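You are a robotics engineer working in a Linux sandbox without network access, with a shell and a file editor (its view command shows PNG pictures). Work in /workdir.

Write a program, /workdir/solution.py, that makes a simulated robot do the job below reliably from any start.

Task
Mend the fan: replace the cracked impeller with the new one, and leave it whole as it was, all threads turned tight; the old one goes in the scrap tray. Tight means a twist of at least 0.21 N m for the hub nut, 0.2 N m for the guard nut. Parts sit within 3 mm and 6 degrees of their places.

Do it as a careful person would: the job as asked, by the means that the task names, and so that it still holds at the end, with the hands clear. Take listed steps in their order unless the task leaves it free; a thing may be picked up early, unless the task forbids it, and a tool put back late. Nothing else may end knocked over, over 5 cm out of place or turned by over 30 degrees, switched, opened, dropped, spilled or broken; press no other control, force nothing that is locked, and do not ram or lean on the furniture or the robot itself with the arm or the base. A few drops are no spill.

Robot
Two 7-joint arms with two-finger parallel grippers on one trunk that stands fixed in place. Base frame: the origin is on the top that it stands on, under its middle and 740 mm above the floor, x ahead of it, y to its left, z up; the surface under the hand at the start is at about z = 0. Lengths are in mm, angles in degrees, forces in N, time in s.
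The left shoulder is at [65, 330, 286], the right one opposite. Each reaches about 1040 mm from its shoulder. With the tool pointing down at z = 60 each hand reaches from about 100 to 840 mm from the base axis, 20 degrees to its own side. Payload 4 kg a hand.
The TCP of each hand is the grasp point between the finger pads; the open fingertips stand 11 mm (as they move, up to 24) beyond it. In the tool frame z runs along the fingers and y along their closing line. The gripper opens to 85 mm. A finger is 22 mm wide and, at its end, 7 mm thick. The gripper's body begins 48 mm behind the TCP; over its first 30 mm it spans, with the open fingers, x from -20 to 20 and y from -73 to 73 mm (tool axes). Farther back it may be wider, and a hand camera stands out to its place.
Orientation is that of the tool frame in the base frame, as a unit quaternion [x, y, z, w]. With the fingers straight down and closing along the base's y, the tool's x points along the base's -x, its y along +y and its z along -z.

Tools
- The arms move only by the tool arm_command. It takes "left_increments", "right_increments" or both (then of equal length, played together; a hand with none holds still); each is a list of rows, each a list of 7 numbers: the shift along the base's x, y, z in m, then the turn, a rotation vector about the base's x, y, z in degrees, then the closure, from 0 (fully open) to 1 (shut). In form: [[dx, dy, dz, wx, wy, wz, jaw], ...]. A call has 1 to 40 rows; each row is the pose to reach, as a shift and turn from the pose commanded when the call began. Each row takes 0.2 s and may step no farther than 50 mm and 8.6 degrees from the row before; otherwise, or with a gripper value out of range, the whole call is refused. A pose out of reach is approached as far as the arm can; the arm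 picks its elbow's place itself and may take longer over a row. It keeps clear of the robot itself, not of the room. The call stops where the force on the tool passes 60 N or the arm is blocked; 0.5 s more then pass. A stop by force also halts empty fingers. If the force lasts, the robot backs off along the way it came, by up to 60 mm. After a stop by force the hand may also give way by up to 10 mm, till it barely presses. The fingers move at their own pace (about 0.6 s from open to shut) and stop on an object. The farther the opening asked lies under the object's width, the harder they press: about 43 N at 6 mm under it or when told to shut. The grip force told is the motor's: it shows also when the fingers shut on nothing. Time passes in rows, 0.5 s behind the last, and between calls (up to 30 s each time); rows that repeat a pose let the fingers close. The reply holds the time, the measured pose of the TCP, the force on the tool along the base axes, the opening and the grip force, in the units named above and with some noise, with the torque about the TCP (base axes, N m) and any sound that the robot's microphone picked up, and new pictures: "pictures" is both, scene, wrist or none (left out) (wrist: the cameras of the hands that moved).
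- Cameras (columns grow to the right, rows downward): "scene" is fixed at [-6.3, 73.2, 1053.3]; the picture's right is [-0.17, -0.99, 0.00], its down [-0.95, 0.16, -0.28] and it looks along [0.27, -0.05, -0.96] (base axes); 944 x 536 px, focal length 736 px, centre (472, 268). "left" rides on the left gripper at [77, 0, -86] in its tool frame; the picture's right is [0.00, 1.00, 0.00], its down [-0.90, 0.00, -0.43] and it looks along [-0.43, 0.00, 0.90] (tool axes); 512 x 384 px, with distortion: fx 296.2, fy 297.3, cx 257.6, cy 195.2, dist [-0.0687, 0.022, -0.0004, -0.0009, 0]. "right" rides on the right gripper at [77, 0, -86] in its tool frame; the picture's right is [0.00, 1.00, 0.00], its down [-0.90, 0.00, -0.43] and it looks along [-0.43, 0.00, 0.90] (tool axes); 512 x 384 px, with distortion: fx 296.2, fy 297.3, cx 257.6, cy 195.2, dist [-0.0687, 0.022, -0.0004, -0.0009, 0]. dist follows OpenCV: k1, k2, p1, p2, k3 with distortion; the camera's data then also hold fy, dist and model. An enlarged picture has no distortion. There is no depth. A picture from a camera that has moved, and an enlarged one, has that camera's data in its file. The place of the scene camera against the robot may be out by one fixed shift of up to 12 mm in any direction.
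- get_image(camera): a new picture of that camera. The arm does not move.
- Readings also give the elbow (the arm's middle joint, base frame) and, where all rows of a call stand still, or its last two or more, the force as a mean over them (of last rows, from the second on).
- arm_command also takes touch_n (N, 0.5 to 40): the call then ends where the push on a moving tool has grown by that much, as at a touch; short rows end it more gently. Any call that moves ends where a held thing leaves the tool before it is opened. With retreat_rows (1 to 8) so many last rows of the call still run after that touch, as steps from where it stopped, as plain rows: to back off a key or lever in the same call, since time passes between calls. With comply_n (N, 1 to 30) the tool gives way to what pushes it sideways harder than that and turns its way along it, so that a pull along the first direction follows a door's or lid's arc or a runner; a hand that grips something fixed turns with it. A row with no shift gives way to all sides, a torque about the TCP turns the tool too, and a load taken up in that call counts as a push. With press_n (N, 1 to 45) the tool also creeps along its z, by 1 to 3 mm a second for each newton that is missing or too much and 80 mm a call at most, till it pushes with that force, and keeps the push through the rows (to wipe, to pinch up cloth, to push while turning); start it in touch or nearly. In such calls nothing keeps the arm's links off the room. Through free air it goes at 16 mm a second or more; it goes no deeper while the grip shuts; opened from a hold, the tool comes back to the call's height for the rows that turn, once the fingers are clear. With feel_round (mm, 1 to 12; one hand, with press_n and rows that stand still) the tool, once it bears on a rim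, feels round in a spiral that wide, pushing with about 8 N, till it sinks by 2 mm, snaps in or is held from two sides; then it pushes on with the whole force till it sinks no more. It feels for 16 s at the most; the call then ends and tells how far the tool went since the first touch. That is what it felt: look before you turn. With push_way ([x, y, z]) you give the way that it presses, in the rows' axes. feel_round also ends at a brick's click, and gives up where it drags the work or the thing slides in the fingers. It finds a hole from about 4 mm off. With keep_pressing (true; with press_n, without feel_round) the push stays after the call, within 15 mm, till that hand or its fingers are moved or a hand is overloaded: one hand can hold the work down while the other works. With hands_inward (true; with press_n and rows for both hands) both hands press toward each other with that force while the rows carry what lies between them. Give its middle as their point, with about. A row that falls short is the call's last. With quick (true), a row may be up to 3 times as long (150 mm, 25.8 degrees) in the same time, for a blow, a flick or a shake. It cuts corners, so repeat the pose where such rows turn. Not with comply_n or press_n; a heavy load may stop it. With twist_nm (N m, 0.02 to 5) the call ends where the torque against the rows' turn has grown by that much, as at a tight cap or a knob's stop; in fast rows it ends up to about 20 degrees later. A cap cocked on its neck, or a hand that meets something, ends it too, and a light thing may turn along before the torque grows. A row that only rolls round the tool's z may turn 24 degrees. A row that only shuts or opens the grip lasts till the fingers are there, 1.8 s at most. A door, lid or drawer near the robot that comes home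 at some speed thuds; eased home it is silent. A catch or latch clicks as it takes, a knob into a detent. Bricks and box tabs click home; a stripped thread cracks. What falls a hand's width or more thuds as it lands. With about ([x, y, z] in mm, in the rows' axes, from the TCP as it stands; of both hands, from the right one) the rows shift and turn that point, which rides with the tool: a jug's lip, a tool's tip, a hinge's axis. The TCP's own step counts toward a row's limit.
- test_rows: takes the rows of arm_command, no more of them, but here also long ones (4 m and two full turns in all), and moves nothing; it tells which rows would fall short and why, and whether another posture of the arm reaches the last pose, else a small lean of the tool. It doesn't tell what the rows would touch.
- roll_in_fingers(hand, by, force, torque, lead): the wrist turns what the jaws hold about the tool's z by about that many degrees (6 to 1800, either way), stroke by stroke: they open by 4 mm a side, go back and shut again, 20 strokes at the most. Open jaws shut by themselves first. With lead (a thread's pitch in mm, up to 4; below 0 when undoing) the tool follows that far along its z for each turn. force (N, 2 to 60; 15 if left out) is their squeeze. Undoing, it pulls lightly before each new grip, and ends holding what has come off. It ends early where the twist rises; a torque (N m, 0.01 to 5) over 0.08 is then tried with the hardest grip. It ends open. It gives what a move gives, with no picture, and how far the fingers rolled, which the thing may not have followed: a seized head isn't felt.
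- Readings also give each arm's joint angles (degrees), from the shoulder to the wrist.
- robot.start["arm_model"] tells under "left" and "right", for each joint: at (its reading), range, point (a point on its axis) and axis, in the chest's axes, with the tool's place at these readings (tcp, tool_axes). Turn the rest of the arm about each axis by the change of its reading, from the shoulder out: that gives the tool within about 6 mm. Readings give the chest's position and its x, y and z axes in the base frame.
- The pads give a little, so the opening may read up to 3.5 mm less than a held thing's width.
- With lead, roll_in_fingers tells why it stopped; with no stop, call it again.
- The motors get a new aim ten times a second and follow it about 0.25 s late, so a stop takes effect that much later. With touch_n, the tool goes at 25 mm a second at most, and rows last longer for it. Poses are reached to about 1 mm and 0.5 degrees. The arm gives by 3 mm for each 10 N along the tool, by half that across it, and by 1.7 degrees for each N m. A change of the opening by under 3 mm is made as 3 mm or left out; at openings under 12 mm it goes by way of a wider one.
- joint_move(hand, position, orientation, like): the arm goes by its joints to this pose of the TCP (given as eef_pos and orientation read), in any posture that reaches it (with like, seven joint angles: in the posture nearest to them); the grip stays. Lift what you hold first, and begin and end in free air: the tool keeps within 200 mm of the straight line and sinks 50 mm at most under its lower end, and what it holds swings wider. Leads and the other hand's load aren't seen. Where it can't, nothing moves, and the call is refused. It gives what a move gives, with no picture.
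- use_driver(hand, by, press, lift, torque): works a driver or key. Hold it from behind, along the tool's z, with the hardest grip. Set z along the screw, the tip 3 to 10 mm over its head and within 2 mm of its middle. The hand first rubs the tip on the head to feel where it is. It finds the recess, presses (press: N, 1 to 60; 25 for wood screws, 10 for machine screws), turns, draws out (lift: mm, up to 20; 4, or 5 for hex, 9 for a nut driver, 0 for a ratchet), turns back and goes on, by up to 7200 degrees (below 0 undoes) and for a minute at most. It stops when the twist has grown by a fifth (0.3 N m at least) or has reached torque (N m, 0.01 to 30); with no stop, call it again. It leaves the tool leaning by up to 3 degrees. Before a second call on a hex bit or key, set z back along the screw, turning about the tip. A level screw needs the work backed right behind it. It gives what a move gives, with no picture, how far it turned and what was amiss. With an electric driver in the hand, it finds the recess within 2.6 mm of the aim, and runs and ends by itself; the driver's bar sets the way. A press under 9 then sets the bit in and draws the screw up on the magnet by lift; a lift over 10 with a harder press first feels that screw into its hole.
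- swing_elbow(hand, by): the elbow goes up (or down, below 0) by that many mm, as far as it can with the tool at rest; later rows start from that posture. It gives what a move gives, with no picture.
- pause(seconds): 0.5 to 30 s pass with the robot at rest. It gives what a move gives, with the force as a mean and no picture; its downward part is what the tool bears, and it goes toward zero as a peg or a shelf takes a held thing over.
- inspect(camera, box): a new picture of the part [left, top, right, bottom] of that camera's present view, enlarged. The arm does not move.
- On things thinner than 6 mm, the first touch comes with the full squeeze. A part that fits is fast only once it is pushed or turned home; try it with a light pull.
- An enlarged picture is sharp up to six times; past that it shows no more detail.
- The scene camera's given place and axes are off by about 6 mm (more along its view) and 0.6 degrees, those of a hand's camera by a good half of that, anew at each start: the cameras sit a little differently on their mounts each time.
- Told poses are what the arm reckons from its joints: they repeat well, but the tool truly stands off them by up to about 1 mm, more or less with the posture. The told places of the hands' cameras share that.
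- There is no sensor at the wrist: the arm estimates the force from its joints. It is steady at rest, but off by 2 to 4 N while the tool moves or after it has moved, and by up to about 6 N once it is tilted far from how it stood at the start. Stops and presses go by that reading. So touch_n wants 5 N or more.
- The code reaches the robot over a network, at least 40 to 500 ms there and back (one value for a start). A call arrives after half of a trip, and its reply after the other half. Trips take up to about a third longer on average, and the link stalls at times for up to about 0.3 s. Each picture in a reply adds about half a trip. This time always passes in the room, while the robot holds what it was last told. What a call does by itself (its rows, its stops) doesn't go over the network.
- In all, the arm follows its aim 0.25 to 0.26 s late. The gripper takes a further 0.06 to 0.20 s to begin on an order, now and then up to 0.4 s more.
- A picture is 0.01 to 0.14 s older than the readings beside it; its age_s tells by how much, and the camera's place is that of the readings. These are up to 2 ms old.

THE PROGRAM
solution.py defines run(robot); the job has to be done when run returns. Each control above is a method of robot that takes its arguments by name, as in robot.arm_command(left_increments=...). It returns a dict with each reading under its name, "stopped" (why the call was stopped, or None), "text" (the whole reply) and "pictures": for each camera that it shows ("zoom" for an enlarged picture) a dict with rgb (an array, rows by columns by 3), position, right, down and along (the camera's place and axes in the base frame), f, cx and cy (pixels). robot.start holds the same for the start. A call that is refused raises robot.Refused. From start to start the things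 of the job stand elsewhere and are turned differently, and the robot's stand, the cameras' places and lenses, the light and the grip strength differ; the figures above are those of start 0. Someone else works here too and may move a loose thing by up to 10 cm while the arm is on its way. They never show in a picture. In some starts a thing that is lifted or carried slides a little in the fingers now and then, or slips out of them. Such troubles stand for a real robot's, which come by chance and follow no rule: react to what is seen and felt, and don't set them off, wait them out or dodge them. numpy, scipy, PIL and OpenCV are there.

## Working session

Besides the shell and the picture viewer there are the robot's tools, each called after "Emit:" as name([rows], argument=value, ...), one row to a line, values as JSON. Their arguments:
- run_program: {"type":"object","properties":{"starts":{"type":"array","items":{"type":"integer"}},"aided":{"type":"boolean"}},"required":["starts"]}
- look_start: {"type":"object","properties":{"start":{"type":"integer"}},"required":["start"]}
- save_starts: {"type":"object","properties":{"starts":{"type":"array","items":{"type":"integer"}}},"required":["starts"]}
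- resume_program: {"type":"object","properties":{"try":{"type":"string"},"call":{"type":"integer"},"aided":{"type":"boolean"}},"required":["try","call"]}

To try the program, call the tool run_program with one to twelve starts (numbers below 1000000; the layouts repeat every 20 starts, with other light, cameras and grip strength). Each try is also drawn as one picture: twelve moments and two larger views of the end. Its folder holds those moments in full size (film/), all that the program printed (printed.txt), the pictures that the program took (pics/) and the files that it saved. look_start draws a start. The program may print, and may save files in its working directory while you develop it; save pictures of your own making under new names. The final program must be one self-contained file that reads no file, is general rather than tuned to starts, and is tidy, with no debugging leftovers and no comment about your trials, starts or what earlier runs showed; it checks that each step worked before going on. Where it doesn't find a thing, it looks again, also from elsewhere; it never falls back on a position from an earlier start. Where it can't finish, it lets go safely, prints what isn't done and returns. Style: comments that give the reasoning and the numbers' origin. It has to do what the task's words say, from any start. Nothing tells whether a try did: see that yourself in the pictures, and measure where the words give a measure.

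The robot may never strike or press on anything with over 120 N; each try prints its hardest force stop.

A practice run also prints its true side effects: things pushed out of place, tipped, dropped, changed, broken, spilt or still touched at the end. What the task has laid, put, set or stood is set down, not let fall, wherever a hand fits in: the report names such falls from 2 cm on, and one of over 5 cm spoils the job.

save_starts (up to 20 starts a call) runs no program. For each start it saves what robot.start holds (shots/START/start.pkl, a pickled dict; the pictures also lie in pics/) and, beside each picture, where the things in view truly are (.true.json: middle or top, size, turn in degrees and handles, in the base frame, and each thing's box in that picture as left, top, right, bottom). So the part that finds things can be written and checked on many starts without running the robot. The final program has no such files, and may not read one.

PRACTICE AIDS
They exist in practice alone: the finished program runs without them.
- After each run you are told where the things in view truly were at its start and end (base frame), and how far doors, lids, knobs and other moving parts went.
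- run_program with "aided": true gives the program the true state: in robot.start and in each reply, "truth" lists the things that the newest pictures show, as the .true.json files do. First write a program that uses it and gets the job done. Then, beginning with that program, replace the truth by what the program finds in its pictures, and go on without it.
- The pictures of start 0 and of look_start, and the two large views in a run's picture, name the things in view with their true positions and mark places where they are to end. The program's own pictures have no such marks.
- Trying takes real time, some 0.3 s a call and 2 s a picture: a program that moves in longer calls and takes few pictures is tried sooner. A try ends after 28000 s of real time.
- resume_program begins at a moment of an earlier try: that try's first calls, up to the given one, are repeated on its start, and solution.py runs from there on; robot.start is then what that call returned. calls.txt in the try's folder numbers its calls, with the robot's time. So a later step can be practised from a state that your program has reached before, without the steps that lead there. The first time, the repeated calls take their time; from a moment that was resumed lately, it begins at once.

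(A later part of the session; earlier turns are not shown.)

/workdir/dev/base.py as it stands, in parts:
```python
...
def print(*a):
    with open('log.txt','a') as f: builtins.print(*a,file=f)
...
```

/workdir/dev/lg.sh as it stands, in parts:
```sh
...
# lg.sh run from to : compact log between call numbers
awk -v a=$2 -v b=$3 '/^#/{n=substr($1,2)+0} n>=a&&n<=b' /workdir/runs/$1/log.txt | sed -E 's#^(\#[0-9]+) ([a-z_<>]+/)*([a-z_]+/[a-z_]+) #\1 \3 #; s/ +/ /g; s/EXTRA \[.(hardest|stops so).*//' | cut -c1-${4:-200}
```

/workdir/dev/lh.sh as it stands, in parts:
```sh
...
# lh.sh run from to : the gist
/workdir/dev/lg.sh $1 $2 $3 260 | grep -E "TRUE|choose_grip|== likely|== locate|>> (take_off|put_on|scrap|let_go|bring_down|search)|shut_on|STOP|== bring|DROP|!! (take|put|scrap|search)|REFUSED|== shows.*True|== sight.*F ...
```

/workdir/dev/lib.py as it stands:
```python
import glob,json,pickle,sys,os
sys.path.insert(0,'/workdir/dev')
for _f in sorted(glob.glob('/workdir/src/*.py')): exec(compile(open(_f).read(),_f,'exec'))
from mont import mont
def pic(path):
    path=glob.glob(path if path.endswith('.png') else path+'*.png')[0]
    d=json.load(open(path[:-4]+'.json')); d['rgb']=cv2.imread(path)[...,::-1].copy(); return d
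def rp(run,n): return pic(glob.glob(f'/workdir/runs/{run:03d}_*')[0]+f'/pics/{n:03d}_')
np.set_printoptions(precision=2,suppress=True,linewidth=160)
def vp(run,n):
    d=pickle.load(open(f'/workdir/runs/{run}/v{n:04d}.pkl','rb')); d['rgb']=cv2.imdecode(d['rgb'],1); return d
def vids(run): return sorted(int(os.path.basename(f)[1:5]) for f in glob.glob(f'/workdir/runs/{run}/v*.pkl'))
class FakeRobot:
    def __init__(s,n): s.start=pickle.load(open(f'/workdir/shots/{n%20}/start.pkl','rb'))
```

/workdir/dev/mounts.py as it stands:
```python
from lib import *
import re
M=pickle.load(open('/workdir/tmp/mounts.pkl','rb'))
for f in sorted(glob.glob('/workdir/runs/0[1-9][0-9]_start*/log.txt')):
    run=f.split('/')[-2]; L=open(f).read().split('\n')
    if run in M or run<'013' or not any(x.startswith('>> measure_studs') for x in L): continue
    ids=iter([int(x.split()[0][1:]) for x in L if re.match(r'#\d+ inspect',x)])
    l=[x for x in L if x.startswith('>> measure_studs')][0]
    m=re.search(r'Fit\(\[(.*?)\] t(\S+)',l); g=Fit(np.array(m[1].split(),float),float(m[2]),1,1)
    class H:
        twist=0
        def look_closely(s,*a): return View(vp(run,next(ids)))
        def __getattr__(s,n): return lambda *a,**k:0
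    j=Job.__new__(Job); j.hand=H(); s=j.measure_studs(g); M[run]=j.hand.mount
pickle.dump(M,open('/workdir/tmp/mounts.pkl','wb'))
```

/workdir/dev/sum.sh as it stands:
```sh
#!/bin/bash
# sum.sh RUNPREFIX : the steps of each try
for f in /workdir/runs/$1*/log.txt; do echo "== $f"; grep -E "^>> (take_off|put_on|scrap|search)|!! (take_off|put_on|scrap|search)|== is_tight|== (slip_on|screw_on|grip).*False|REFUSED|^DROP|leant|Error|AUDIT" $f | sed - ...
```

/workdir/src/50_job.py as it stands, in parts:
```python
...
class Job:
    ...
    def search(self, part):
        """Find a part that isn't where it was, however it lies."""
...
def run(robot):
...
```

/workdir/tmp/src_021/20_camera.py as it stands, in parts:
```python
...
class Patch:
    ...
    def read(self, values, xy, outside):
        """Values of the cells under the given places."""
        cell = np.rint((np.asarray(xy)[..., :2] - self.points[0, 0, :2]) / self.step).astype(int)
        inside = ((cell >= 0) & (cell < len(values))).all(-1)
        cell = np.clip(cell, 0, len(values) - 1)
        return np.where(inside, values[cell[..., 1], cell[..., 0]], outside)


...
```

```bash
cd /workdir && (cd dev; python3 mounts.py >/dev/null 2>&1); for s in 72 74 77 78; do dev/sum.sh 022_start$s | cut -c1-1500; done
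```

```text
== /workdir/runs/022_start72/log.txt
-guard nut|DROP 15 20|!Mishap a part has left the fingers|>> search [guard nut<ASTRAY [ 353 -266 142]>]|>> take_off [guard nut<FOUND [ 334 -213 23][-0.06 -1. 0.07]>]|grip=NO|>> search [guard nut<ASTRAY [ 334 -213 23][-0.06 -1. 0.07]>]|>> take_off [guard nut<FOUND [ 339 -249 9.8][ 0.87 -0.49 -0.13]>]|grip=NO|>> search [guard nut<ASTRAY [ 339 -249 9.8][ 0.87 -0.49 -0.13]>]|>> take_off [guard nut<FOUND [ -69 -673 44][ 0.02 -1. 0.07]>]|grip=NO|>> search [guard nut<ASTRAY [ -69 -673 35][ 0.02 -1. 0.07]>]|>> take_off [guard nut<FOUND [ -67 -673 47][-0.01 -1. 0.06]>]|grip=NO|>> search [guard nut<ASTRAY [ -67 -673 39][-0.01 -1. 0.06]>]|>> take_off [guard nut<FOUND [ 333 -214 13][-0.07 -0.99 0.11]>]|grip=NO|>> search [guard nut<ASTRAY [ 333 -214 13][-0.07 -0.99 0.11]>]|>> take_off [guard nut<FOUND [ 331 -214 10][-0.07 -1. 0.06]>]|grip=NO|>> search [guard nut<ASTRAY [ 331 -214 10][-0.07 -1. 0.06]>]|>> take_off [guard nut<FOUND [ 332 -214 11][-0.08 -0.99 0.07]>]|grip=NO|>> search [guard nut<ASTRAY [ 332 -214 11][-0.08 -0.99 0.07]>]|>> take_off [guard nut<FOUND [ 332 -214 9.3][-0.07 -1. 0.07]>]|grip=NO|>> search [guard nut<ASTRAY [ 332 -214 9.3][-0.07 -1. 0.07]>]|>> take_off [guard nut<FOUND [ 332 -214 11][-0.07 -1. 0.07]>]|!Stuck the guard nut can't be gripped|
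== /workdir/runs/022_start74/log.txt
-guard nut|DROP 9 20|!Mishap a part has left the fingers|>> search [guard nut<ASTRAY [ 338 -313 142]>]|>> take_off [guard nut<FOUND [ 353 -255 13 ][-0.66 -0.73 0.18]>]|-guard nut|-guard|-hub nut|-collar|DROP 2 15|!Mishap a part has left the fingers|>> search [collar<ASTRAY [ 334 -185 142 ]>]|>> scrap []|DROP 6 9|!Mishap a part has left the fingers|>> search [cracked impeller<ASTRAY [264 78 138]>]|>> scrap []|>> search [collar<BURIED [ 334 -185 142 ]>]|>> take_off [collar<FOUND [ 263 -150 1.8]>]|!Mishap a part has left the fingers|>> search [collar<ASTRAY [ 263 -150 55]>]|>> take_off [collar<FOUND [ 257 -146 -0.5]>]|!Mishap a part has left the fingers|>> search [collar<ASTRAY [ 257 -147 127 ]>]|>> take_off [collar<FOUND [ 257 -134 11][-0.84 -0.54 0.02]>]|grip=NO|>> search [collar<ASTRAY [ 257 -134 11][-0.84 -0.54 0.02]>]|>> take_off [collar<FOUND [ 257 -133 13][-0.84 -0.54 0.02]>]|grip=NO|>> search [collar<ASTRAY [ 257 -133 13][-0.84 -0.54 0.02]>]|>> take_off [collar<FOUND [ 257 -133 13][-0.84 -0.54 0.02]>]|grip=NO|>> search [collar<ASTRAY [ 257 -133 13][-0.84 -0.54 0.02]>]|>> take_off [collar<FOUND [ 257 -134 13][-0.84 -0.54 0.01]>]|grip=NO|>> search [collar<ASTRAY [ 257 -134 13][-0.84 -0.54 0.01]>]|>> take_off [collar<FOUND [ 258 -134 15 ][-0.83 -0.55 0.02]>]|grip=NO|>> search [collar<ASTRAY [ 258 -134 15 ][-0.83 -0.55 0.02]>]|>> take_off [collar<FOUND [330 313 36]>]|grip=NO|>> search [collar<ASTRAY [330 313 27]>]|>> take_off [collar<FOUND [330 315 29]>]|grip=NO|>> search [c
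== /workdir/runs/022_start77/log.txt
-guard nut|-guard nut|-guard|-hub nut|-collar|>> scrap []|DROP 5 8|!Mishap a part has left the fingers|>> search [cracked impeller<ASTRAY [338 85 138]>]|>> scrap []|+new impeller|+collar|DROP 9 9|!Mishap a part has left the fingers|>> search [collar<ASTRAY [325 -71 141]>]|-new impeller|>> search [collar<BURIED [325 -71 141]>]|>> take_off [collar<FOUND [ 246 -630 11][-0.27 0.96 0. ]>]|grip=NO|>> search [collar<ASTRAY [ 246 -630 11][-0.27 0.96 0. ]>]|-guard|>> take_off [collar<FOUND [ 246 -630 10][-0.25 0.97 -0.01]>]|grip=NO|>> search [collar<ASTRAY [ 246 -630 7.1][-0.25 0.97 -0.01]>]|-new impeller|>> take_off [collar<FOUND [ 395 -655 134 ][ 0.05 0.97 -0.22]>]|grip=NO|>> search [collar<ASTRAY [ 395 -655 126 ][ 0.05 0.97 -0.22]>]|-guard|>> take_off [collar<FOUND [ 618 -392 9.5][ 0.48 0.87 -0.05]>]|grip=NO|>> search [collar<ASTRAY [ 618 -392 7.5][ 0.48 0.87 -0.05]>]|-guard|>> take_off [collar<FOUND [ 237 -630 17][-0.66 0.74 0.13]>]|grip=NO|>> search [collar<ASTRAY [ 237 -630 8.8][-0.66 0.74 0.13]>]|-guard|>> take_off [collar<FOUND [ 623 -473 8.9][-0.43 0.9 0.11]>]|grip=NO|>> search [collar<ASTRAY [ 623 -473 7.8][-0.43 0.9 0.11]>]|-guard|>> take_off [collar<FOUND [ 194 -647 11 ][-0.1 0.99 -0.1 ]>]|grip=NO|>> search [collar<ASTRAY [ 194 -647 9.9][-0.1 0.99 -0.1 ]>]|-guard|>> take_off [collar<FOUND [ 616 -475 9.2][-0.27 0.95 0.13]>]|grip=NO|>> search [collar<ASTRAY [ 616 -475 7.7][-0.27 0.95 0.13]>]|-guard|>> take_off [collar<FOUND [ 246 -619 11][-0.79 0.59 0.17]>]|!Stuck the collar
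== /workdir/runs/022_start78/log.txt
-guard nut|-guard nut|-guard|-hub nut|-collar|>> scrap []|DROP 5 9|!Mishap a part has left the fingers|>> search [cracked impeller<ASTRAY [287 195 138]>]|REFUSED joint_move it found no way there; nothing moved|>> scrap []|grip=NO|>> search [cracked impeller<ASTRAY [383 357 6.6][ 0.07 -0.1 0.99]>]|>> scrap []|grip=NO|>> search [cracked impeller<ASTRAY [383 356 6.6][ 0.11 -0.06 0.99]>]|>> scrap []|grip=NO|>> search [cracked impeller<ASTRAY [395 345 4. ]>]|>> scrap []|grip=NO|>> search [cracked impeller<ASTRAY [392 343 6.2][ 0.09 -0.02 1. ]>]|>> scrap []|grip=NO|>> search [cracked impeller<ASTRAY [396 349 6. ][ 0.07 -0.05 1. ]>]|>> scrap []|grip=NO|>> search [cracked impeller<ASTRAY [395 346 5.1][ 0.09 -0.03 1. ]>]|>> scrap []|grip=NO|>> search [cracked impeller<ASTRAY [396 342 10]>]|>> scrap []|grip=NO|>> search [cracked impeller<ASTRAY [418 318 0. ]>]|>> scrap []|!Stuck the cracked impeller can't be gripped|
```

```bash
cd /workdir && for f in runs/0*/log.txt; do python3 - "$f" <<'E'
import re,sys,numpy as np
L=open(sys.argv[1]).read(); m=re.search(r'== measure_studs .*-> \[\[(.*?)\], \[(.*?)\]\]',L)
if m: print(sys.argv[1].split('start')[1].split('/')[0], *np.round(np.mean([np.array(m[i].split(),float)[:2] for i in (1,2)],0)/5).astype(int)*5)
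E
done | sort -n | uniq | tr '\n' '|'; ls shots | tr '\n' ' '
```

```text
0 325 80|1 325 -20|2 325 -20|3 325 -20|4 325 80|5 325 -20|6 325 -20|7 275 30|8 325 -70|9 325 -320|10 325 -20|11 275 -70|12 325 -120|13 275 -570|14 325 -120|15 325 -20|16 325 -120|17 325 -70|18 325 30|19 325 -20|20 325 80|21 325 -20|24 325 80|26 325 -20|27 275 30|28 325 -70|29 325 -320|30 325 -20|31 275 -70|33 275 -570|38 325 30|39 325 -20|40 325 80|42 325 -20|43 325 -20|45 325 -20|46 325 -20|47 275 30|48 325 -70|49 325 -320|52 325 -120|53 275 -570|54 325 -120|55 325 -20|56 325 -120|57 325 -70|58 325 30|60 325 80|61 325 -20|62 325 -20|63 325 -20|64 325 80|70 325 -20|72 325 -120|73 275 -570|74 325 -120|75 325 -20|76 325 -120|77 325 -70|78 325 30|79 325 -20|100 325 80|101 325 -20|102 325 -20|103 325 -20|104 325 80|105 325 -20|106 325 -20|107 275 30|108 325 -70|109 325 -320|110 325 -20|111 275 -70|0 1 10 11 12 13 14 15 16 17 18 19 2 3 4 5 6 7 8 9 
```

```bash
cd /workdir && for s in 72 74 77 78; do echo == $s; grep -E "== fit_pose|TRUE (guard nut|clamp collar|cracked)" runs/022_start$s/log.txt | sed -E 's/ +/ /g' | awk '!/-> \[0\.[0-6]/' | cut -c1-150 | sed -n '4,24p'; done
```

```text
== 72
 TRUE cracked impeller (325.0, -122.0, 48.0) -90.0 0
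 TRUE guard nut (348.0, -253.0, 13.0) -120.0 90
 == fit_pose [v98, [v109, v111, v113, v115, v117], K16, [ 354.19 -219.95 108. ]] -> [0.71, [ 338.07 -228.2 41.12], [ 0.03 1. -0.09]]
 == fit_pose [v98, [v119, v121, v123, v125, v127], K16, [ 347.88 -253.65 12. ]] -> [0.76, [ 355.88 -257.39 13.52], [-0.87 0.5 0.01]]
 == fit_pose [v180, [v191, v193, v195, v197, v199], K16, [ 346.77 -251.71 12. ]] -> [0.77, [ 355.79 -257.06 12.46], [-0.87 0.5 0.01]]
 == fit_pose [v180, [v211, v213, v215, v217, v219], K16, [ 325.48 -264.54 62. ]] -> [0.71, [ 329.39 -250.93 10.02], [ 0.01 1. -0.01]]
 == fit_pose [v262, [v293, v295, v297, v299, v301], K16, [ 346.83 -237.07 62. ]] -> [0.80, [ 333.44 -228.94 24.38], [ 0.06 1. -0.07]]
 == fit_pose [v531, [v562, v564, v566, v568, v570], K16, [ 326.34 -224.74 108. ]] -> [0.73, [ 326.92 -217.49 106.99], [ 0.03 -0.99 0.13]]
 == fit_pose [v572, [v603, v605, v607, v609, v611], K16, [ 326.82 -221.99 108. ]] -> [0.74, [ 326.7 -217.31 106.33], [ 0.04 -0.99 0.14]]
 == fit_pose [v613, [v624, v626, v628, v630, v632], K16, [ 349.56 -254.58 12. ]] -> [0.79, [ 353.59 -257.26 7.81], [-0.87 0.49 0.13]]
 == fit_pose [v613, [v634, v636, v638, v640, v642], K16, [ 328.26 -233.11 62. ]] -> [0.76, [ 330.11 -230.54 9.73], [ 0.05 1. -0.08]]
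 == fit_pose [v654, [v685, v687, v689, v691, v693], K16, [ 250.81 -141.76 108. ]] -> [0.70, [ 244.03 -153.38 78.48], [ 0.9 0.32 -0.31]]
 == fit_pose [v960, [v971, v973, v975, v977, v979], K16, [ 348.48 -253.09 12. ]] -> [0.76, [ 341.45 -249.5 11.97], [ 0.87 -0.49 -0.01]]
 == fit_pose [v1042, [v1063, v1065, v1067, v1069, v1071], K16, [ 349.05 -253.3 12. ]] -> [0.77, [ 340.51 -248.88 13.36], [ 0.87 -0.48 -0.13]]
 == fit_pose [v1206, [v1237, v1239, v1241, v1243, v1245], K16, [ -45.58 -665.6 108. ]] -> [0.78, [ -69.49 -689.67 45.25], [-0.02 1. -0.07]]
 == fit_pose [v1392, [v1403, v1405, v1407, v1409, v1411], K16, [ -37.17 -677.83 108. ]] -> [0.79, [ -67.25 -689.37 48.4 ], [ 0.01 1. -0.06]]
 == fit_pose [v1392, [v1423, v1425, v1427, v1429, v1431], K16, [ -62.67 -664.28 62. ]] -> [0.72, [ -24.51 -650.79 126.39], [ 0.02 -0.99 0.12]]
 == fit_pose [v1474, [v1485, v1487, v1489, v1491, v1493], K16, [ -83.11 -657.98 12. ]] -> [0.71, [ -63.48 -671.1 59.53], [ 0.01 0.99 -0.13]]
 == fit_pose [v1474, [v1505, v1507, v1509, v1511, v1513], K16, [ -87.91 -683.18 12. ]] -> [0.76, [ -62.15 -687.03 62.06], [-0.01 0.99 -0.1 ]]
 == fit_pose [v1597, [v1608, v1610, v1612, v1614, v1616], K16, [ -61.85 -451.61 12. ]] -> [0.77, [ -45.28 -462.25 36.62], [-0.23 0.94 0.24]]
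 == fit_pose [v1638, [v1659, v1661, v1663, v1665, v1667], K16, [ -89.45 -683.37 12. ]] -> [0.74, [ -74.41 -689.11 37.55], [-0.06 1. -0.05]]
== 74
 TRUE cracked impeller (325.0, -122.0, 48.0) -90.0 0
 TRUE guard nut (348.0, -262.0, 13.0) 136.0 90
 == fit_pose [v90, [v101, v103, v105, v107, v109], K16, [ 354.09 -229.56 108. ]] -> [0.72, [ 338.54 -211.05 42.21], [-0.05 -1. 0.07]]
 == fit_pose [v90, [v111, v113, v115, v117, v119], K16, [ 349.25 -260.23 12. ]] -> [0.86, [ 343.07 -267.37 15.82], [ 0.66 0.73 -0.18]]
 TRUE guard nut (390.0, -538.0, 8.0) -169.0 180
 TRUE guard nut (345.0, 181.0, 8.0) -155.0 0
 == fit_pose [v423, [v434, v436, v438, v440, v442], K28, [344.23 43.8 62. ]] -> [0.96, [345.77 37.42 13.24], [0.14 0.17 0.98]]
 == fit_pose [v479, [v490, v492, v494, v496, v498], K10, [ 266.23 -150.89 12. ]] -> [1.00, [ 263.07 -150.58 1.84], [0.05 0.04 1. ]]
 TRUE clamp collar (257.0, -149.0, 5.0) -30.0 180
 TRUE cracked impeller (188.0, 145.0, 18.0) -54.0 0
 == fit_pose [v526, [v537, v539, v541, v543, v545], K10, [ 258.27 -146.57 12. ]] -> [0.86, [ 258.75 -146.21 -0.4 ], [-0.2 -0.11 0.97]]
 TRUE clamp collar (254.0, -138.0, 14.0) -57.0 90
 == fit_pose [v572, [v603, v605, v607, v609, v611], K10, [ 697.54 -157.6 108. ]] -> [0.71, [ 721.57 -168.26 72.28], [ 0.98 -0. 0.22]]
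 == fit_pose [v613, [v644, v646, v648, v650, v652], K10, [ 685.41 -148.28 108. ]] -> [0.71, [ 737.35 -159.93 48.77], [-0.97 -0. -0.24]]
 == fit_pose [v654, [v665, v667, v669, v671, v673], K10, [ 253.81 -141.89 12. ]] -> [0.77, [ 257.49 -134.19 11.76], [-0.84 -0.54 0.02]]
 == fit_pose [v654, [v685, v687, v689, v691, v693], K10, [ 432.61 -176.69 12. ]] -> [0.78, [ 440.37 -173.41 9.87], [-1. -0.08 0. ]]
 == fit_pose [v720, [v751, v753, v755, v757, v759], K10, [ 701.98 -161.43 108. ]] -> [0.71, [ 724.85 -175.91 58.92], [ 0.97 -0.01 0.23]]
 == fit_pose [v761, [v792, v794, v796, v798, v800], K10, [ 685.15 -148.04 108. ]] -> [0.71, [ 727.43 -158.55 46.57], [ 0.97 -0.02 0.23]]
 == fit_pose [v802, [v813, v815, v817, v819, v821], K10, [ 253.03 -140.31 12. ]] -> [0.78, [ 249.45 -139.31 13.45], [ 0.84 0.54 -0.02]]
 == fit_pose [v870, [v901, v903, v905, v907, v909], K10, [ 701.14 -160.6 108. ]] -> [0.70, [ 733.35 -171.08 66.78], [-0.97 0. -0.23]]
 == fit_pose [v911, [v942, v944, v946, v948, v950], K10, [ 686.33 -148.91 108. ]] -> [0.72, [ 727.99 -157.35 45.02], [ 0.97 -0.02 0.23]]
== 77
 TRUE cracked impeller (325.0, -72.0, 48.0) -90.0 0
 TRUE guard nut (364.0, -271.0, 8.0) -171.0 0
 TRUE guard nut (164.0, 169.0, 8.0) -119.0 0
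 TRUE clamp collar (386.0, -351.0, 5.0) -138.0 0
 TRUE cracked impeller (325.0, -73.0, 48.0) -90.0 0
 TRUE cracked impeller (409.0, 83.0, 42.0) -67.0 3
 == fit_pose [v293, [v304, v306, v308, v310, v312], K28, [405.33 83.84 62. ]] -> [0.97, [405.71 82.37 27.62], [0.03 0.06 1. ]]
 TRUE cracked impeller (342.0, 176.0, 18.0) -157.0 0
 TRUE clamp collar (241.0, -111.0, 5.0) -48.0 180
 == fit_pose [v534, [v565, v567, v569, v571, v573], K10, [258.91 304.67 62. ]] -> [0.70, [244.68 353.83 11.23], [ 0.15 -0.99 -0.05]]
 == fit_pose [v616, [v647, v649, v651, v653, v655], K10, [331.48 406.3 62. ]] -> [0.70, [351.17 440.97 8.42], [-0.96 0.15 0.21]]
 == fit_pose [v657, [v688, v690, v692, v694, v696], K10, [ 287.5 -527.02 62. ]] -> [0.79, [ 262.33 -568.11 11.95], [ 0.95 0.14 -0.27]]
 == fit_pose [v739, [v750, v752, v754, v756, v758], K10, [ 274.87 -545.45 108. ]] -> [0.74, [ 281.36 -566.46 49.23], [-0.97 -0.13 0.21]]
 == fit_pose [v739, [v760, v762, v764, v766, v768], K10, [ 244.95 -623.43 12. ]] -> [0.81, [ 246.44 -630.76 11.91], [-0.27 0.96 0. ]]
 == fit_pose [v789, [v800, v802, v804, v806, v808], K10, [ 247.42 -626.67 12. ]] -> [0.82, [ 244.03 -621.26 9.96], [ 0.25 -0.97 0.01]]
 == fit_pose [v846, [v857, v859, v861, v863, v865], K10, [ 391.61 -655.51 108. ]] -> [0.71, [ 395.49 -656.01 85.03], [ 0.01 -0.98 0.21]]
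 == fit_pose [v846, [v877, v879, v881, v883, v885], K10, [ 562.23 -501.1 62. ]] -> [0.73, [ 586.54 -497.51 8.59], [-0.11 0.99 0.13]]
 == fit_pose [v928, [v939, v941, v943, v945, v947], K10, [ 527.87 -666.56 62. ]] -> [0.75, [ 512.5 -675.57 86.66], [-0. 0.98 -0.22]]
 == fit_pose [v928, [v949, v951, v953, v955, v957], K10, [ 167.09 -688.85 12. ]] -> [0.77, [ 168.4 -682.56 18.76], [ 0.01 -0.98 0.2 ]]
 == fit_pose [v928, [v959, v961, v963, v965, v967], K10, [ 141.61 -665.96 108. ]] -> [0.76, [ 133.99 -676.24 48.23], [-0. -0.98 0.2 ]]
 == fit_pose [v969, [v990, v992, v994, v996, v998], K10, [ 454.27 -441.66 108. ]] -> [0.70, [ 504.09 -429.55 43.35], [-0.96 0.25 -0.09]]
== 78
 TRUE cracked impeller (325.0, 28.0, 48.0) -90.0 0
 TRUE guard nut (386.0, 231.0, 8.0) -135.0 0
 TRUE guard nut (345.0, -369.0, 8.0) 143.0 0
 TRUE clamp collar (405.0, -410.0, 5.0) -152.0 0
 TRUE cracked impeller (387.0, 355.0, 21.0) 12.0 166
 == fit_pose [v296, [v307, v309, v311, v313, v315], K28, [389.76 361.95 12. ]] -> [0.94, [383.52 357.2 6.56], [ 0.07 -0.1 0.99]]
 == fit_pose [v353, [v364, v366, v368, v370, v372], K28, [385.84 355.38 12. ]] -> [0.95, [383.02 356.41 6.56], [ 0.11 -0.06 0.99]]
 == fit_pose [v353, [v384, v386, v388, v390, v392], K28, [409.68 476.03 62. ]] -> [0.79, [413.56 483.94 20.32], [-0.07 -0.12 0.99]]
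 TRUE cracked impeller (397.0, 345.0, 19.0) 11.0 168
 == fit_pose [v413, [v424, v426, v428, v430, v432], K28, [394.83 344.71 62. ]] -> [0.95, [394.66 346.34 4.02], [ 0.04 -0.05 1. ]]
 == fit_pose [v413, [v444, v446, v448, v450, v452], K28, [410.08 475.65 62. ]] -> [0.76, [411.04 484.87 22.42], [ 0.02 -0.18 0.98]]
 TRUE cracked impeller (397.0, 343.0, 19.0) 12.0 168
 == fit_pose [v471, [v482, v484, v486, v488, v490], K28, [394.66 342.84 12. ]] -> [0.95, [392.85 343.02 6.25], [ 0.09 -0.02 1. ]]
 == fit_pose [v471, [v502, v504, v506, v508, v510], K28, [411.1 476.19 62. ]] -> [0.72, [411.33 486.75 27.39], [-0.01 -0.29 0.96]]
 TRUE cracked impeller (399.0, 349.0, 19.0) 12.0 168
 == fit_pose [v532, [v543, v545, v547, v549, v551], K28, [397.08 348.4 62. ]] -> [0.95, [396.05 349.67 5.95], [ 0.07 -0.05 1. ]]
 == fit_pose [v532, [v563, v565, v567, v569, v571], K28, [410.27 475.87 62. ]] -> [0.76, [413.18 481.95 24.87], [-0.05 -0.09 0.99]]
 TRUE cracked impeller (399.0, 346.0, 19.0) 13.0 168
 == fit_pose [v590, [v601, v603, v605, v607, v609], K28, [397.54 345.99 12. ]] -> [0.93, [395.16 346.11 5.07], [ 0.09 -0.03 1. ]]
 == fit_pose [v590, [v621, v623, v625, v627, v629], K28, [409.89 474.99 62. ]] -> [0.74, [412.23 486.95 25.74], [-0.04 -0.29 0.96]]
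 TRUE cracked impeller (395.0, 342.0, 20.0) 11.0 167
```

```bash
cd /workdir/dev && cat show.py; python3 show.py 5 300 022_start72:119,121,123,125,127 022_start72:293,295,297,299,301 022_start74:490,492,494,496,498 022_start74:665,667,669,671,673 022_start78:307,309,311,313,315
```

```text
from lib import *
# show.py cols width run:id,id ...
ims=[]
for a in sys.argv[3:]:
    run,ids=a.split(':')
    for i in ids.split(','):
        im=vp(run,int(i))['rgb'][...,::-1].copy(); cv2.putText(im,f'{run} v{i}',(4,18),0,0.6,(0,255,0),2); ims.append(im)
w=int(sys.argv[2]); mont(ims,'/workdir/tmp/m.jpg',int(sys.argv[1]),(w,w*3//4))
```

View /workdir/tmp/m.jpg

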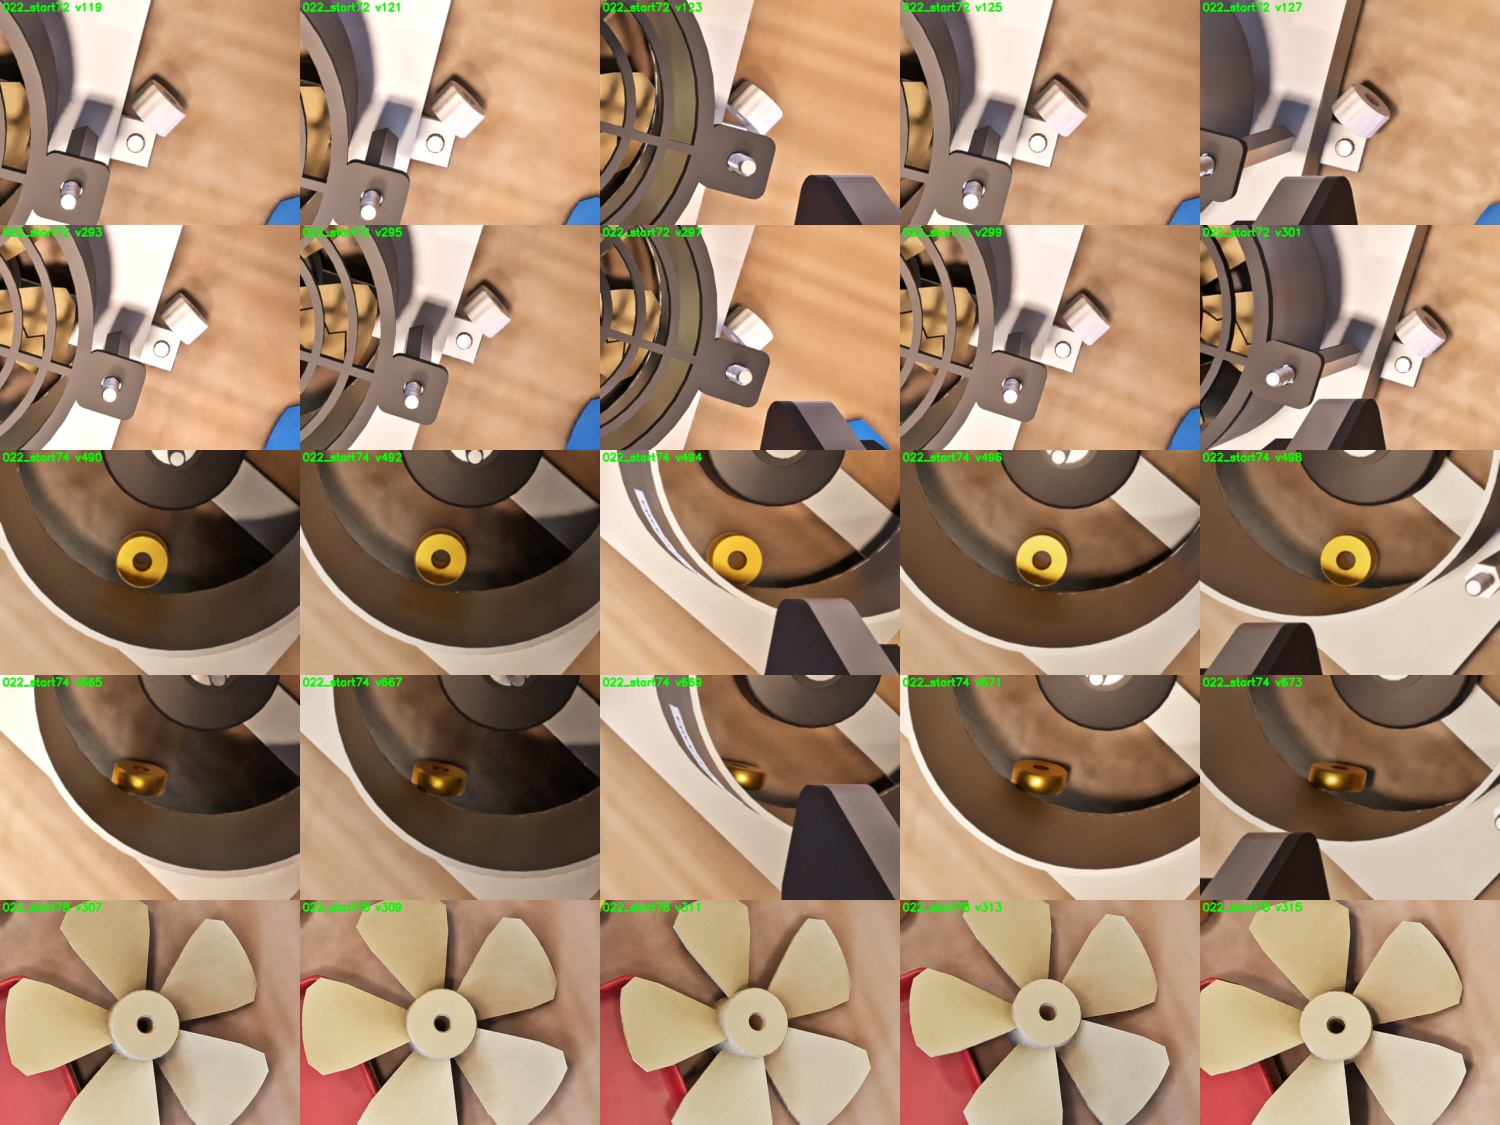

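```bash
cd /workdir && grep -E "choose_grip|shut_on|STOP" runs/022_start78/log.txt | tail -26 | sed -E 's/ q\[[^]]*\]//; s/choose_grip .* -> /grip /; s/STOP.*/STOP/; s/ +/ /g; s/ Tz [^ ]+//; s/ e\[[^]]*\]//; s/ t[0-9.]+//' | cut -c1-110; echo; n=$(grep -n "take_off.*FOUND.* 339" runs/022_start72/log.txt | head -1 | cut -d: -f1); sed -n "$n,+26p" runs/022_start72/log.txt | sed -E 's/STOP.*/STOP/; s/ +/ /g; s/ Tz [^ ]+//' | grep -E "^#|choose" | cut -c1-170; echo;  n=$(grep -n "take_off.*collar<FOUND" runs/022_start74/log.txt | head -1 | cut -d: -f1); sed -n "$n,+700p" runs/022_start74/log.txt | grep -E "choose_grip|shut_on|STOP|lift/move" | head -24| sed -E 's/ q\[[^]]*\]//; s/choose_grip .* -> /grip /; s/STOP.*/STOP/; s/ +/ /g; s/ Tz [^ ]+//; s/ t[0-9.]+//' | cut -c1-130
```

```text
#236 unscrew/regrip/shut_on/set_opening p[324.8 30.5 104.9] F[0.8 1.2 -0.7] w27.2 g48.7 
#243 bring_down/lower/move p[424.1 -329.6 26.3] F[-0.6 0.9 0.7] w27.2 g48.9 STOP
 == grip [[324.45 30.42 87.26], -126.27, 0.00, 27.50, 0.00]
#260 grip/shut_on/set_opening p[324.3 29.8 86.9] F[-0.9 0.3 -0.8] w27.6 g49.4 
#264 bring_down/lower/move p[405.0 -409.7 24.7] F[-0.8 0.3 -0.1] w27.6 g48.9 STOP
 == grip [[324.45 30.42 74.75], -126.27, 0.00, 37.50, 0.00]
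#287 grip/shut_on/set_opening p[324.2 30.7 74.5] F[0.3 1.3 1.2] w37.6 g48.9 
 == grip [[387.92 348.76 48.43], -65.21, 20.00, 37.50, 13.38]
#346 grip/lower/move p[389.0 348.9 56.4] F[0.3 1.4 0.1] w51.2 g0.0 STOP
 == grip [[385.6 354.95 49.64], -155.20, 17.50, 37.50, 21.85]
#403 grip/lower/move p[386.1 355.2 55.4] F[-0.6 -0.1 2.4] w51.2 g0.4 STOP
#407 grip/shut_on/set_opening p[385.9 356.2 62.1] F[-0.6 0.7 7.1] w0.0 g39.2 
 == grip [[392.18 342.65 46.58], -136.39, 12.50, 37.50, 12.50]
#464 grip/lower/move p[392.3 343.2 55.6] F[0.2 1.2 0.9] w51.2 g0.4 STOP
 == grip [[394.45 337.43 48.89], -96.32, 15.00, 37.50, 14.60]
#523 grip/lower/move p[394.4 338.2 59.3] F[0.3 2.2 1.5] w51.2 g0.0 STOP
#525 grip/lower/move p[394.8 336.7 57.9] F[1.5 2.8 3.3] w51.2 g0.0 STOP
 == grip [[394.99 342.95 48.73], -116.31, 17.50, 37.50, 16.72]
#583 grip/lower/move p[394.9 343.4 59.8] F[2.0 2.1 -0.2] w51.2 g0.1 STOP
 == grip [[393.35 345.11 48.54], -176.37, 27.50, 37.50, 32.31]
#640 grip/lower/move p[394.5 346.8 54.8] F[1.9 0.9 2.2] w51.2 g0.3 STOP
 == grip [[389.83 338.71 48.33], -136.37, 12.50, 37.50, 12.50]
#699 grip/shut_on/set_opening p[393.3 339.2 52.4] F[0.8 0.8 1.3] w0.0 g34.9 
 == grip [[415.4 314.66 42.32], -118.87, 10.00, 37.50, 10.00]
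#734 grip/lower/move p[417.3 315.6 47.9] F[0.3 0.1 2.1] w51.2 g0.0 STOP
#738 grip/shut_on/set_opening p[416.5 316.5 52.8] F[-0.9 0.9 4.2] w0.0 g38.6 

 == choose_grip [guard nut<FOUND [ 339.7 -249.5 9.8][ 0.87 -0.49 -0.13]>, , , None] -> [[ 356.2 -266.47 24.88], -233.94, -30.00, 26, 37.94]
#940 take_off/grip/travel/swing t2138.0 p[356.7 -266.3 409.4] e[-0.05 0.1 126.25] F[-0.4 1.8 -1.1] w85.1 g0.0 q[16 -1 4 89 0 92 -65] 
#941 travel/glide t2140.4 p[355.8 -265.8 166.6] e[0.05 0.15 126.25] F[-1.6 1.3 -1.2] w85.1 g0.0 q[11 11 0 124 0 44 -66] 
#942 travel/move t2141.7 p[356.2 -265.8 197.2] e[-0.21 0.15 126.25] F[-1.2 -0.4 -0.4] w85.1 g0.1 q[12 7 0 120 0 51 -66] 
#943 take_off/grip/travel/swing t2142.8 p[356.2 -265.8 196.7] e[-0.05 0.1 126.25] F[-1.4 -0.2 -0.5] w85.1 g0.2 q[12 7 0 120 0 51 -65] 
#944 grip/travel/lean/swing t2144.9 p[356.5 -266.4 196.4] e[-0.01 -15.21 126.15] F[-1.0 -0.2 -2.4] w85.1 g0.0 q[0 13 1 115 -14 60 -44] 
#945 grip/travel/lean/swing t2146.6 p[356.7 -266.7 196.3] e[0.25 -29.96 125.74] F[0.4 1.4 -1.0] w85.1 g0.0 q[-7 22 1 109 -22 71 -33] 
#946 travel/move t2148.1 p[356.3 -265.8 144.6] e[0.31 -30.06 125.73] F[-0.6 0.7 -0.7] w85.1 g0.2 q[-8 27 1 113 -23 63 -29] 
#947 take_off/grip/set_opening t2149.5 p[356.4 -266.0 144.7] e[0.28 -30.07 125.84] F[-0.8 0.8 -0.1] w40.5 g0.0 q[-8 27 1 113 -23 63 -29] 
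#948 grip/lower/move t2153.9 p[355.9 -266.3 79.8] e[0.28 -30.07 125.84] F[-0.2 1.5 -0.8] w40.5 g0.0 q[-8 36 0 116 -26 53 -24] 
#949 inspect {'camera': 'right', 'box': [168, 95, 329, 216]}
#950 grip/settle/move t2155.5 p[356.2 -266.5 80.0] e[-0.25 -29.9 126.04] F[-0.3 1.6 -0.7] w40.5 g0.0 q[-9 35 0 116 -26 52 -23] 
#951 grip/lower/move t2159.0 p[356.7 -266.1 39.1] e[-0.23 -30.01 126.14] F[-0.8 0.3 0.9] w40.5 g0.1 q[-10 41 0 117 -28 46 -20] STOP
#952 grip/lower/move t2160.1 p[356.5 -266.6 38.5] e[-0.63 -30.06 126.24] F[-0.2 0.5 3.6] w40.9 g0.4 q[-10 41 -1 117 -28 46 -20] 
#953 grip/lower/move t2161.1 p[356.5 -266.5 38.5] e[-0.51 -30.01 126.21] F[-0.9 0.6 2.9] w40.5 g0.2 q[-10 41 -1 117 -28 46 -20] 
#954 rise/lift/move t2163.2 p[356.3 -267.3 170.9] e[-0.43 -29.85 126.08] F[-0.4 1.2 0.3] w40.5 g0.1 q[-8 24 1 112 -23 67 -30] 
#955 likely_places/look_down/rise/lean/swing t2165.0 p[356.5 -265.7 170.2] e[0.03 -15.32 126.25] F[0.3 0.4 -1.5] w40.5 g0.1 q[1 16 2 118 -15 55 -42] 
#956 likely_places/look_down/rise/lean/swing t2167.2 p[356.0 -266.1 169.9] e[-0.0 0.26 125.84] F[0.7 0.7 -1.0] w40.5 g0.0 q[13 10 1 123 0 45 -66] 

 == grip [[ 276.87 -142.07 29.53], 31.46, 22.50, 27.50, 22.50]
#512 grip/lower/move p[277.4 -141.7 25.1] e[0.18 22.36 31.4] F[-1.7 -0.7 -0.9] w41.7 g0.2 STOP
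#516 grip/shut_on/set_opening p[277.2 -142.4 26.7] e[0.16 22.39 31.87] F[-1.3 1.5 0.5] w28.1 g43.3 
#517 travel/lift/move p[276.9 -142.5 82.9] e[0.11 22.15 31.94] F[-0.7 -0.8 -0.3] w0.0 g34.2 STOP
#520 rise/lift/move p[277.2 -142.4 169.7] e[0.02 22.27 31.33] F[-1.1 -1.4 0.3] w41.3 g0.1 
 == grip [[ 271.25 -141.09 27.09], 22.81, 20.00, 27.50, 20.00]
#559 grip/lower/move p[271.5 -141.7 25.2] e[0.05 20.32 22.51] F[0.4 -0.5 0.0] w41.7 g0.0 STOP
#563 grip/shut_on/set_opening p[271.8 -140.5 26.5] e[-0.43 19.95 22.89] F[-0.5 0.5 1.8] w27.3 g42.6 
#564 travel/lift/move p[271.2 -141.1 154.3] e[0.01 19.75 22.96] F[-0.3 -0.5 0.1] w0.0 g33.2 STOP
 == grip [[ 269.83 -132.54 25.86], 14.76, 35.00, 27.50, 33.63]
#703 grip/lower/move p[269.8 -132.2 112.8] e[0.28 34.94 14.67] F[-0.2 1.1 -0.3] w41.7 g0.2 STOP
#710 grip/lower/move p[269.7 -132.4 112.9] e[0.41 34.93 14.71] F[1.3 0.3 2.4] w41.7 g0.6 STOP
#713 rise/lift/move p[268.1 -133.2 169.1] e[-0.15 35.13 15.14] F[-1.0 -0.8 -2.7] w41.7 g0.1 
 == grip [[ 270.23 -132.27 27.35], 14.74, 35.00, 27.50, 33.82]
#851 grip/lower/move p[270.2 -132.7 112.5] e[0.15 34.95 14.62] F[-1.8 0.4 0.5] w42.1 g0.2 STOP
#858 grip/lower/move p[270.9 -132.1 111.9] e[-0.03 34.97 14.45] F[1.4 -0.3 -0.8] w41.7 g0.0 STOP
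#860 grip/lower/move p[270.7 -132.3 91.7] e[-0.24 34.77 14.62] F[2.9 0.6 -2.1] w41.7 g0.2 STOP
#863 rise/lift/move p[268.1 -132.4 170.9] e[0.14 35.21 14.88] F[-0.9 -0.1 -1.9] w41.7 g0.0 
```

```bash
cd /workdir && python3 - <<'E'
import re,glob
tot=set()
for f in sorted(glob.glob('runs/0*/log.txt')):
    L=open(f).read().split('\n'); run=f.split('/')[1]
    if len(L)<600: continue
    tot.add(run.split('start')[1])
    step='';last=-9;ng=0
    for i,l in enumerate(L):
        if l.startswith(('>> take_off','>> put_on','>> scrap')): step=re.sub(r' +',' ',l[3:50]); ng+=1
        if l.startswith('DROP'): last=i
        if l.startswith('#') and 'STOP' in l and re.search(r'left the|leaves|no longer',l) and i-last>3:
            print(run,ng,step,'|',re.sub(r' e\[.*','',l).split('/')[-1], 'prev',re.search(r'p\[.*?\]',[x for x in L[:i] if ' p[' in x][-1]).group(0))
print(len(tot))
E
```

```text
011_start15 1 take_off [, guard nut] | glide t198.3 p[376.0 -270.7 168.2] prev p[325.1 -119.5 168.2]
011_start15 9 put_on [, hub nut, [325.3 -19.28 72. ], 86.0 | glide t786.2 p[335.1 -145.4 166.2] prev p[325.9 -423.6 167.3]
013_start0 4 take_off [, hub nut<FITTED [324.6 79.9 72. ]> | move t593.8 p[244.9 -99.4 46.3] prev p[244.3 -99.6 66.5]
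013_start2 8 put_on [, collar<LAID [ 465.1 -459.7 0. ]>] | move t769.6 p[464.3 -459.5 119.5] prev p[464.3 -459.9 24.8]
016_start10 6 scrap [] | move t611.7 p[325.2 -19.6 179.8] prev p[325.1 -19.7 74.8]
016_start10 9 take_off [, cracked impeller<FOUND [ 341.4 -398 | set_opening t799.9 p[345.1 -401.9 61.7] prev p[345.8 -402.1 62.1]
016_start12 7 take_off [, hub nut<FOUND [ 383.4 -169.6 16.1 | move t894.8 p[366.5 -153.7 84.1] prev p[365.7 -152.8 32.9]
017_start26 9 put_on [, collar<LAID [ 566.4 -400.4 0. ]>] | move t782.9 p[566.6 -400.6 102.6] prev p[566.5 -400.9 25.3]
017_start28 8 take_off [, collar<FOUND [ 399.3 -500.8 9.9] | move t1417.5 p[404.8 -503.8 80.7] prev p[404.9 -503.8 26.3]
019_start102 7 put_on [, new impeller<LAID [ 297.8 -287.2 0 | move t583.6 p[300.6 -283.4 135.9] prev p[300.9 -283.3 42.8]
020_start24 4 take_off [, guard<FOUND [ 349.2 -214.4 17.5][ | move t481.6 p[345.4 -215.8 105.0] prev p[346.5 -215.8 41.9]
020_start24 15 put_on [, guard nut<LAID [ 345. -138.9 0. ] | glide t1545.1 p[324.9 -17.9 169.7] prev p[348.7 -136.2 170.5]
020_start57 11 put_on [, new impeller<LAID [ 385.7 -589.9 0 | move t764.2 p[385.6 -589.8 157.1] prev p[385.6 -590.1 41.1]
021_start46 9 put_on [, hub nut<LAID [ 444.3 -320.3 0. ]>] | move t683.6 p[445.5 -320.0 102.9] prev p[445.6 -320.5 26.5]
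021_start47 1 take_off [, guard nut<FITTED [275. -70.1 105.  | glide t178.3 p[287.9 -139.1 168.8] prev p[274.6 -70.0 169.6]
022_start74 9 take_off [, collar<FOUND [ 263.3 -150.4 1.8] | move t944.5 p[276.9 -142.5 82.9] prev p[277.2 -142.4 26.7]
022_start74 10 take_off [, collar<FOUND [ 257.8 -146.8 -0.5] | move t1036.6 p[271.2 -141.1 154.3] prev p[271.8 -140.5 26.5]
022_start79 12 put_on [, guard<LAID [ 245.4 -539.6 0. ]>] | glide t1076.5 p[334.0 -182.5 170.3] prev p[244.8 -539.2 170.5]
73
```

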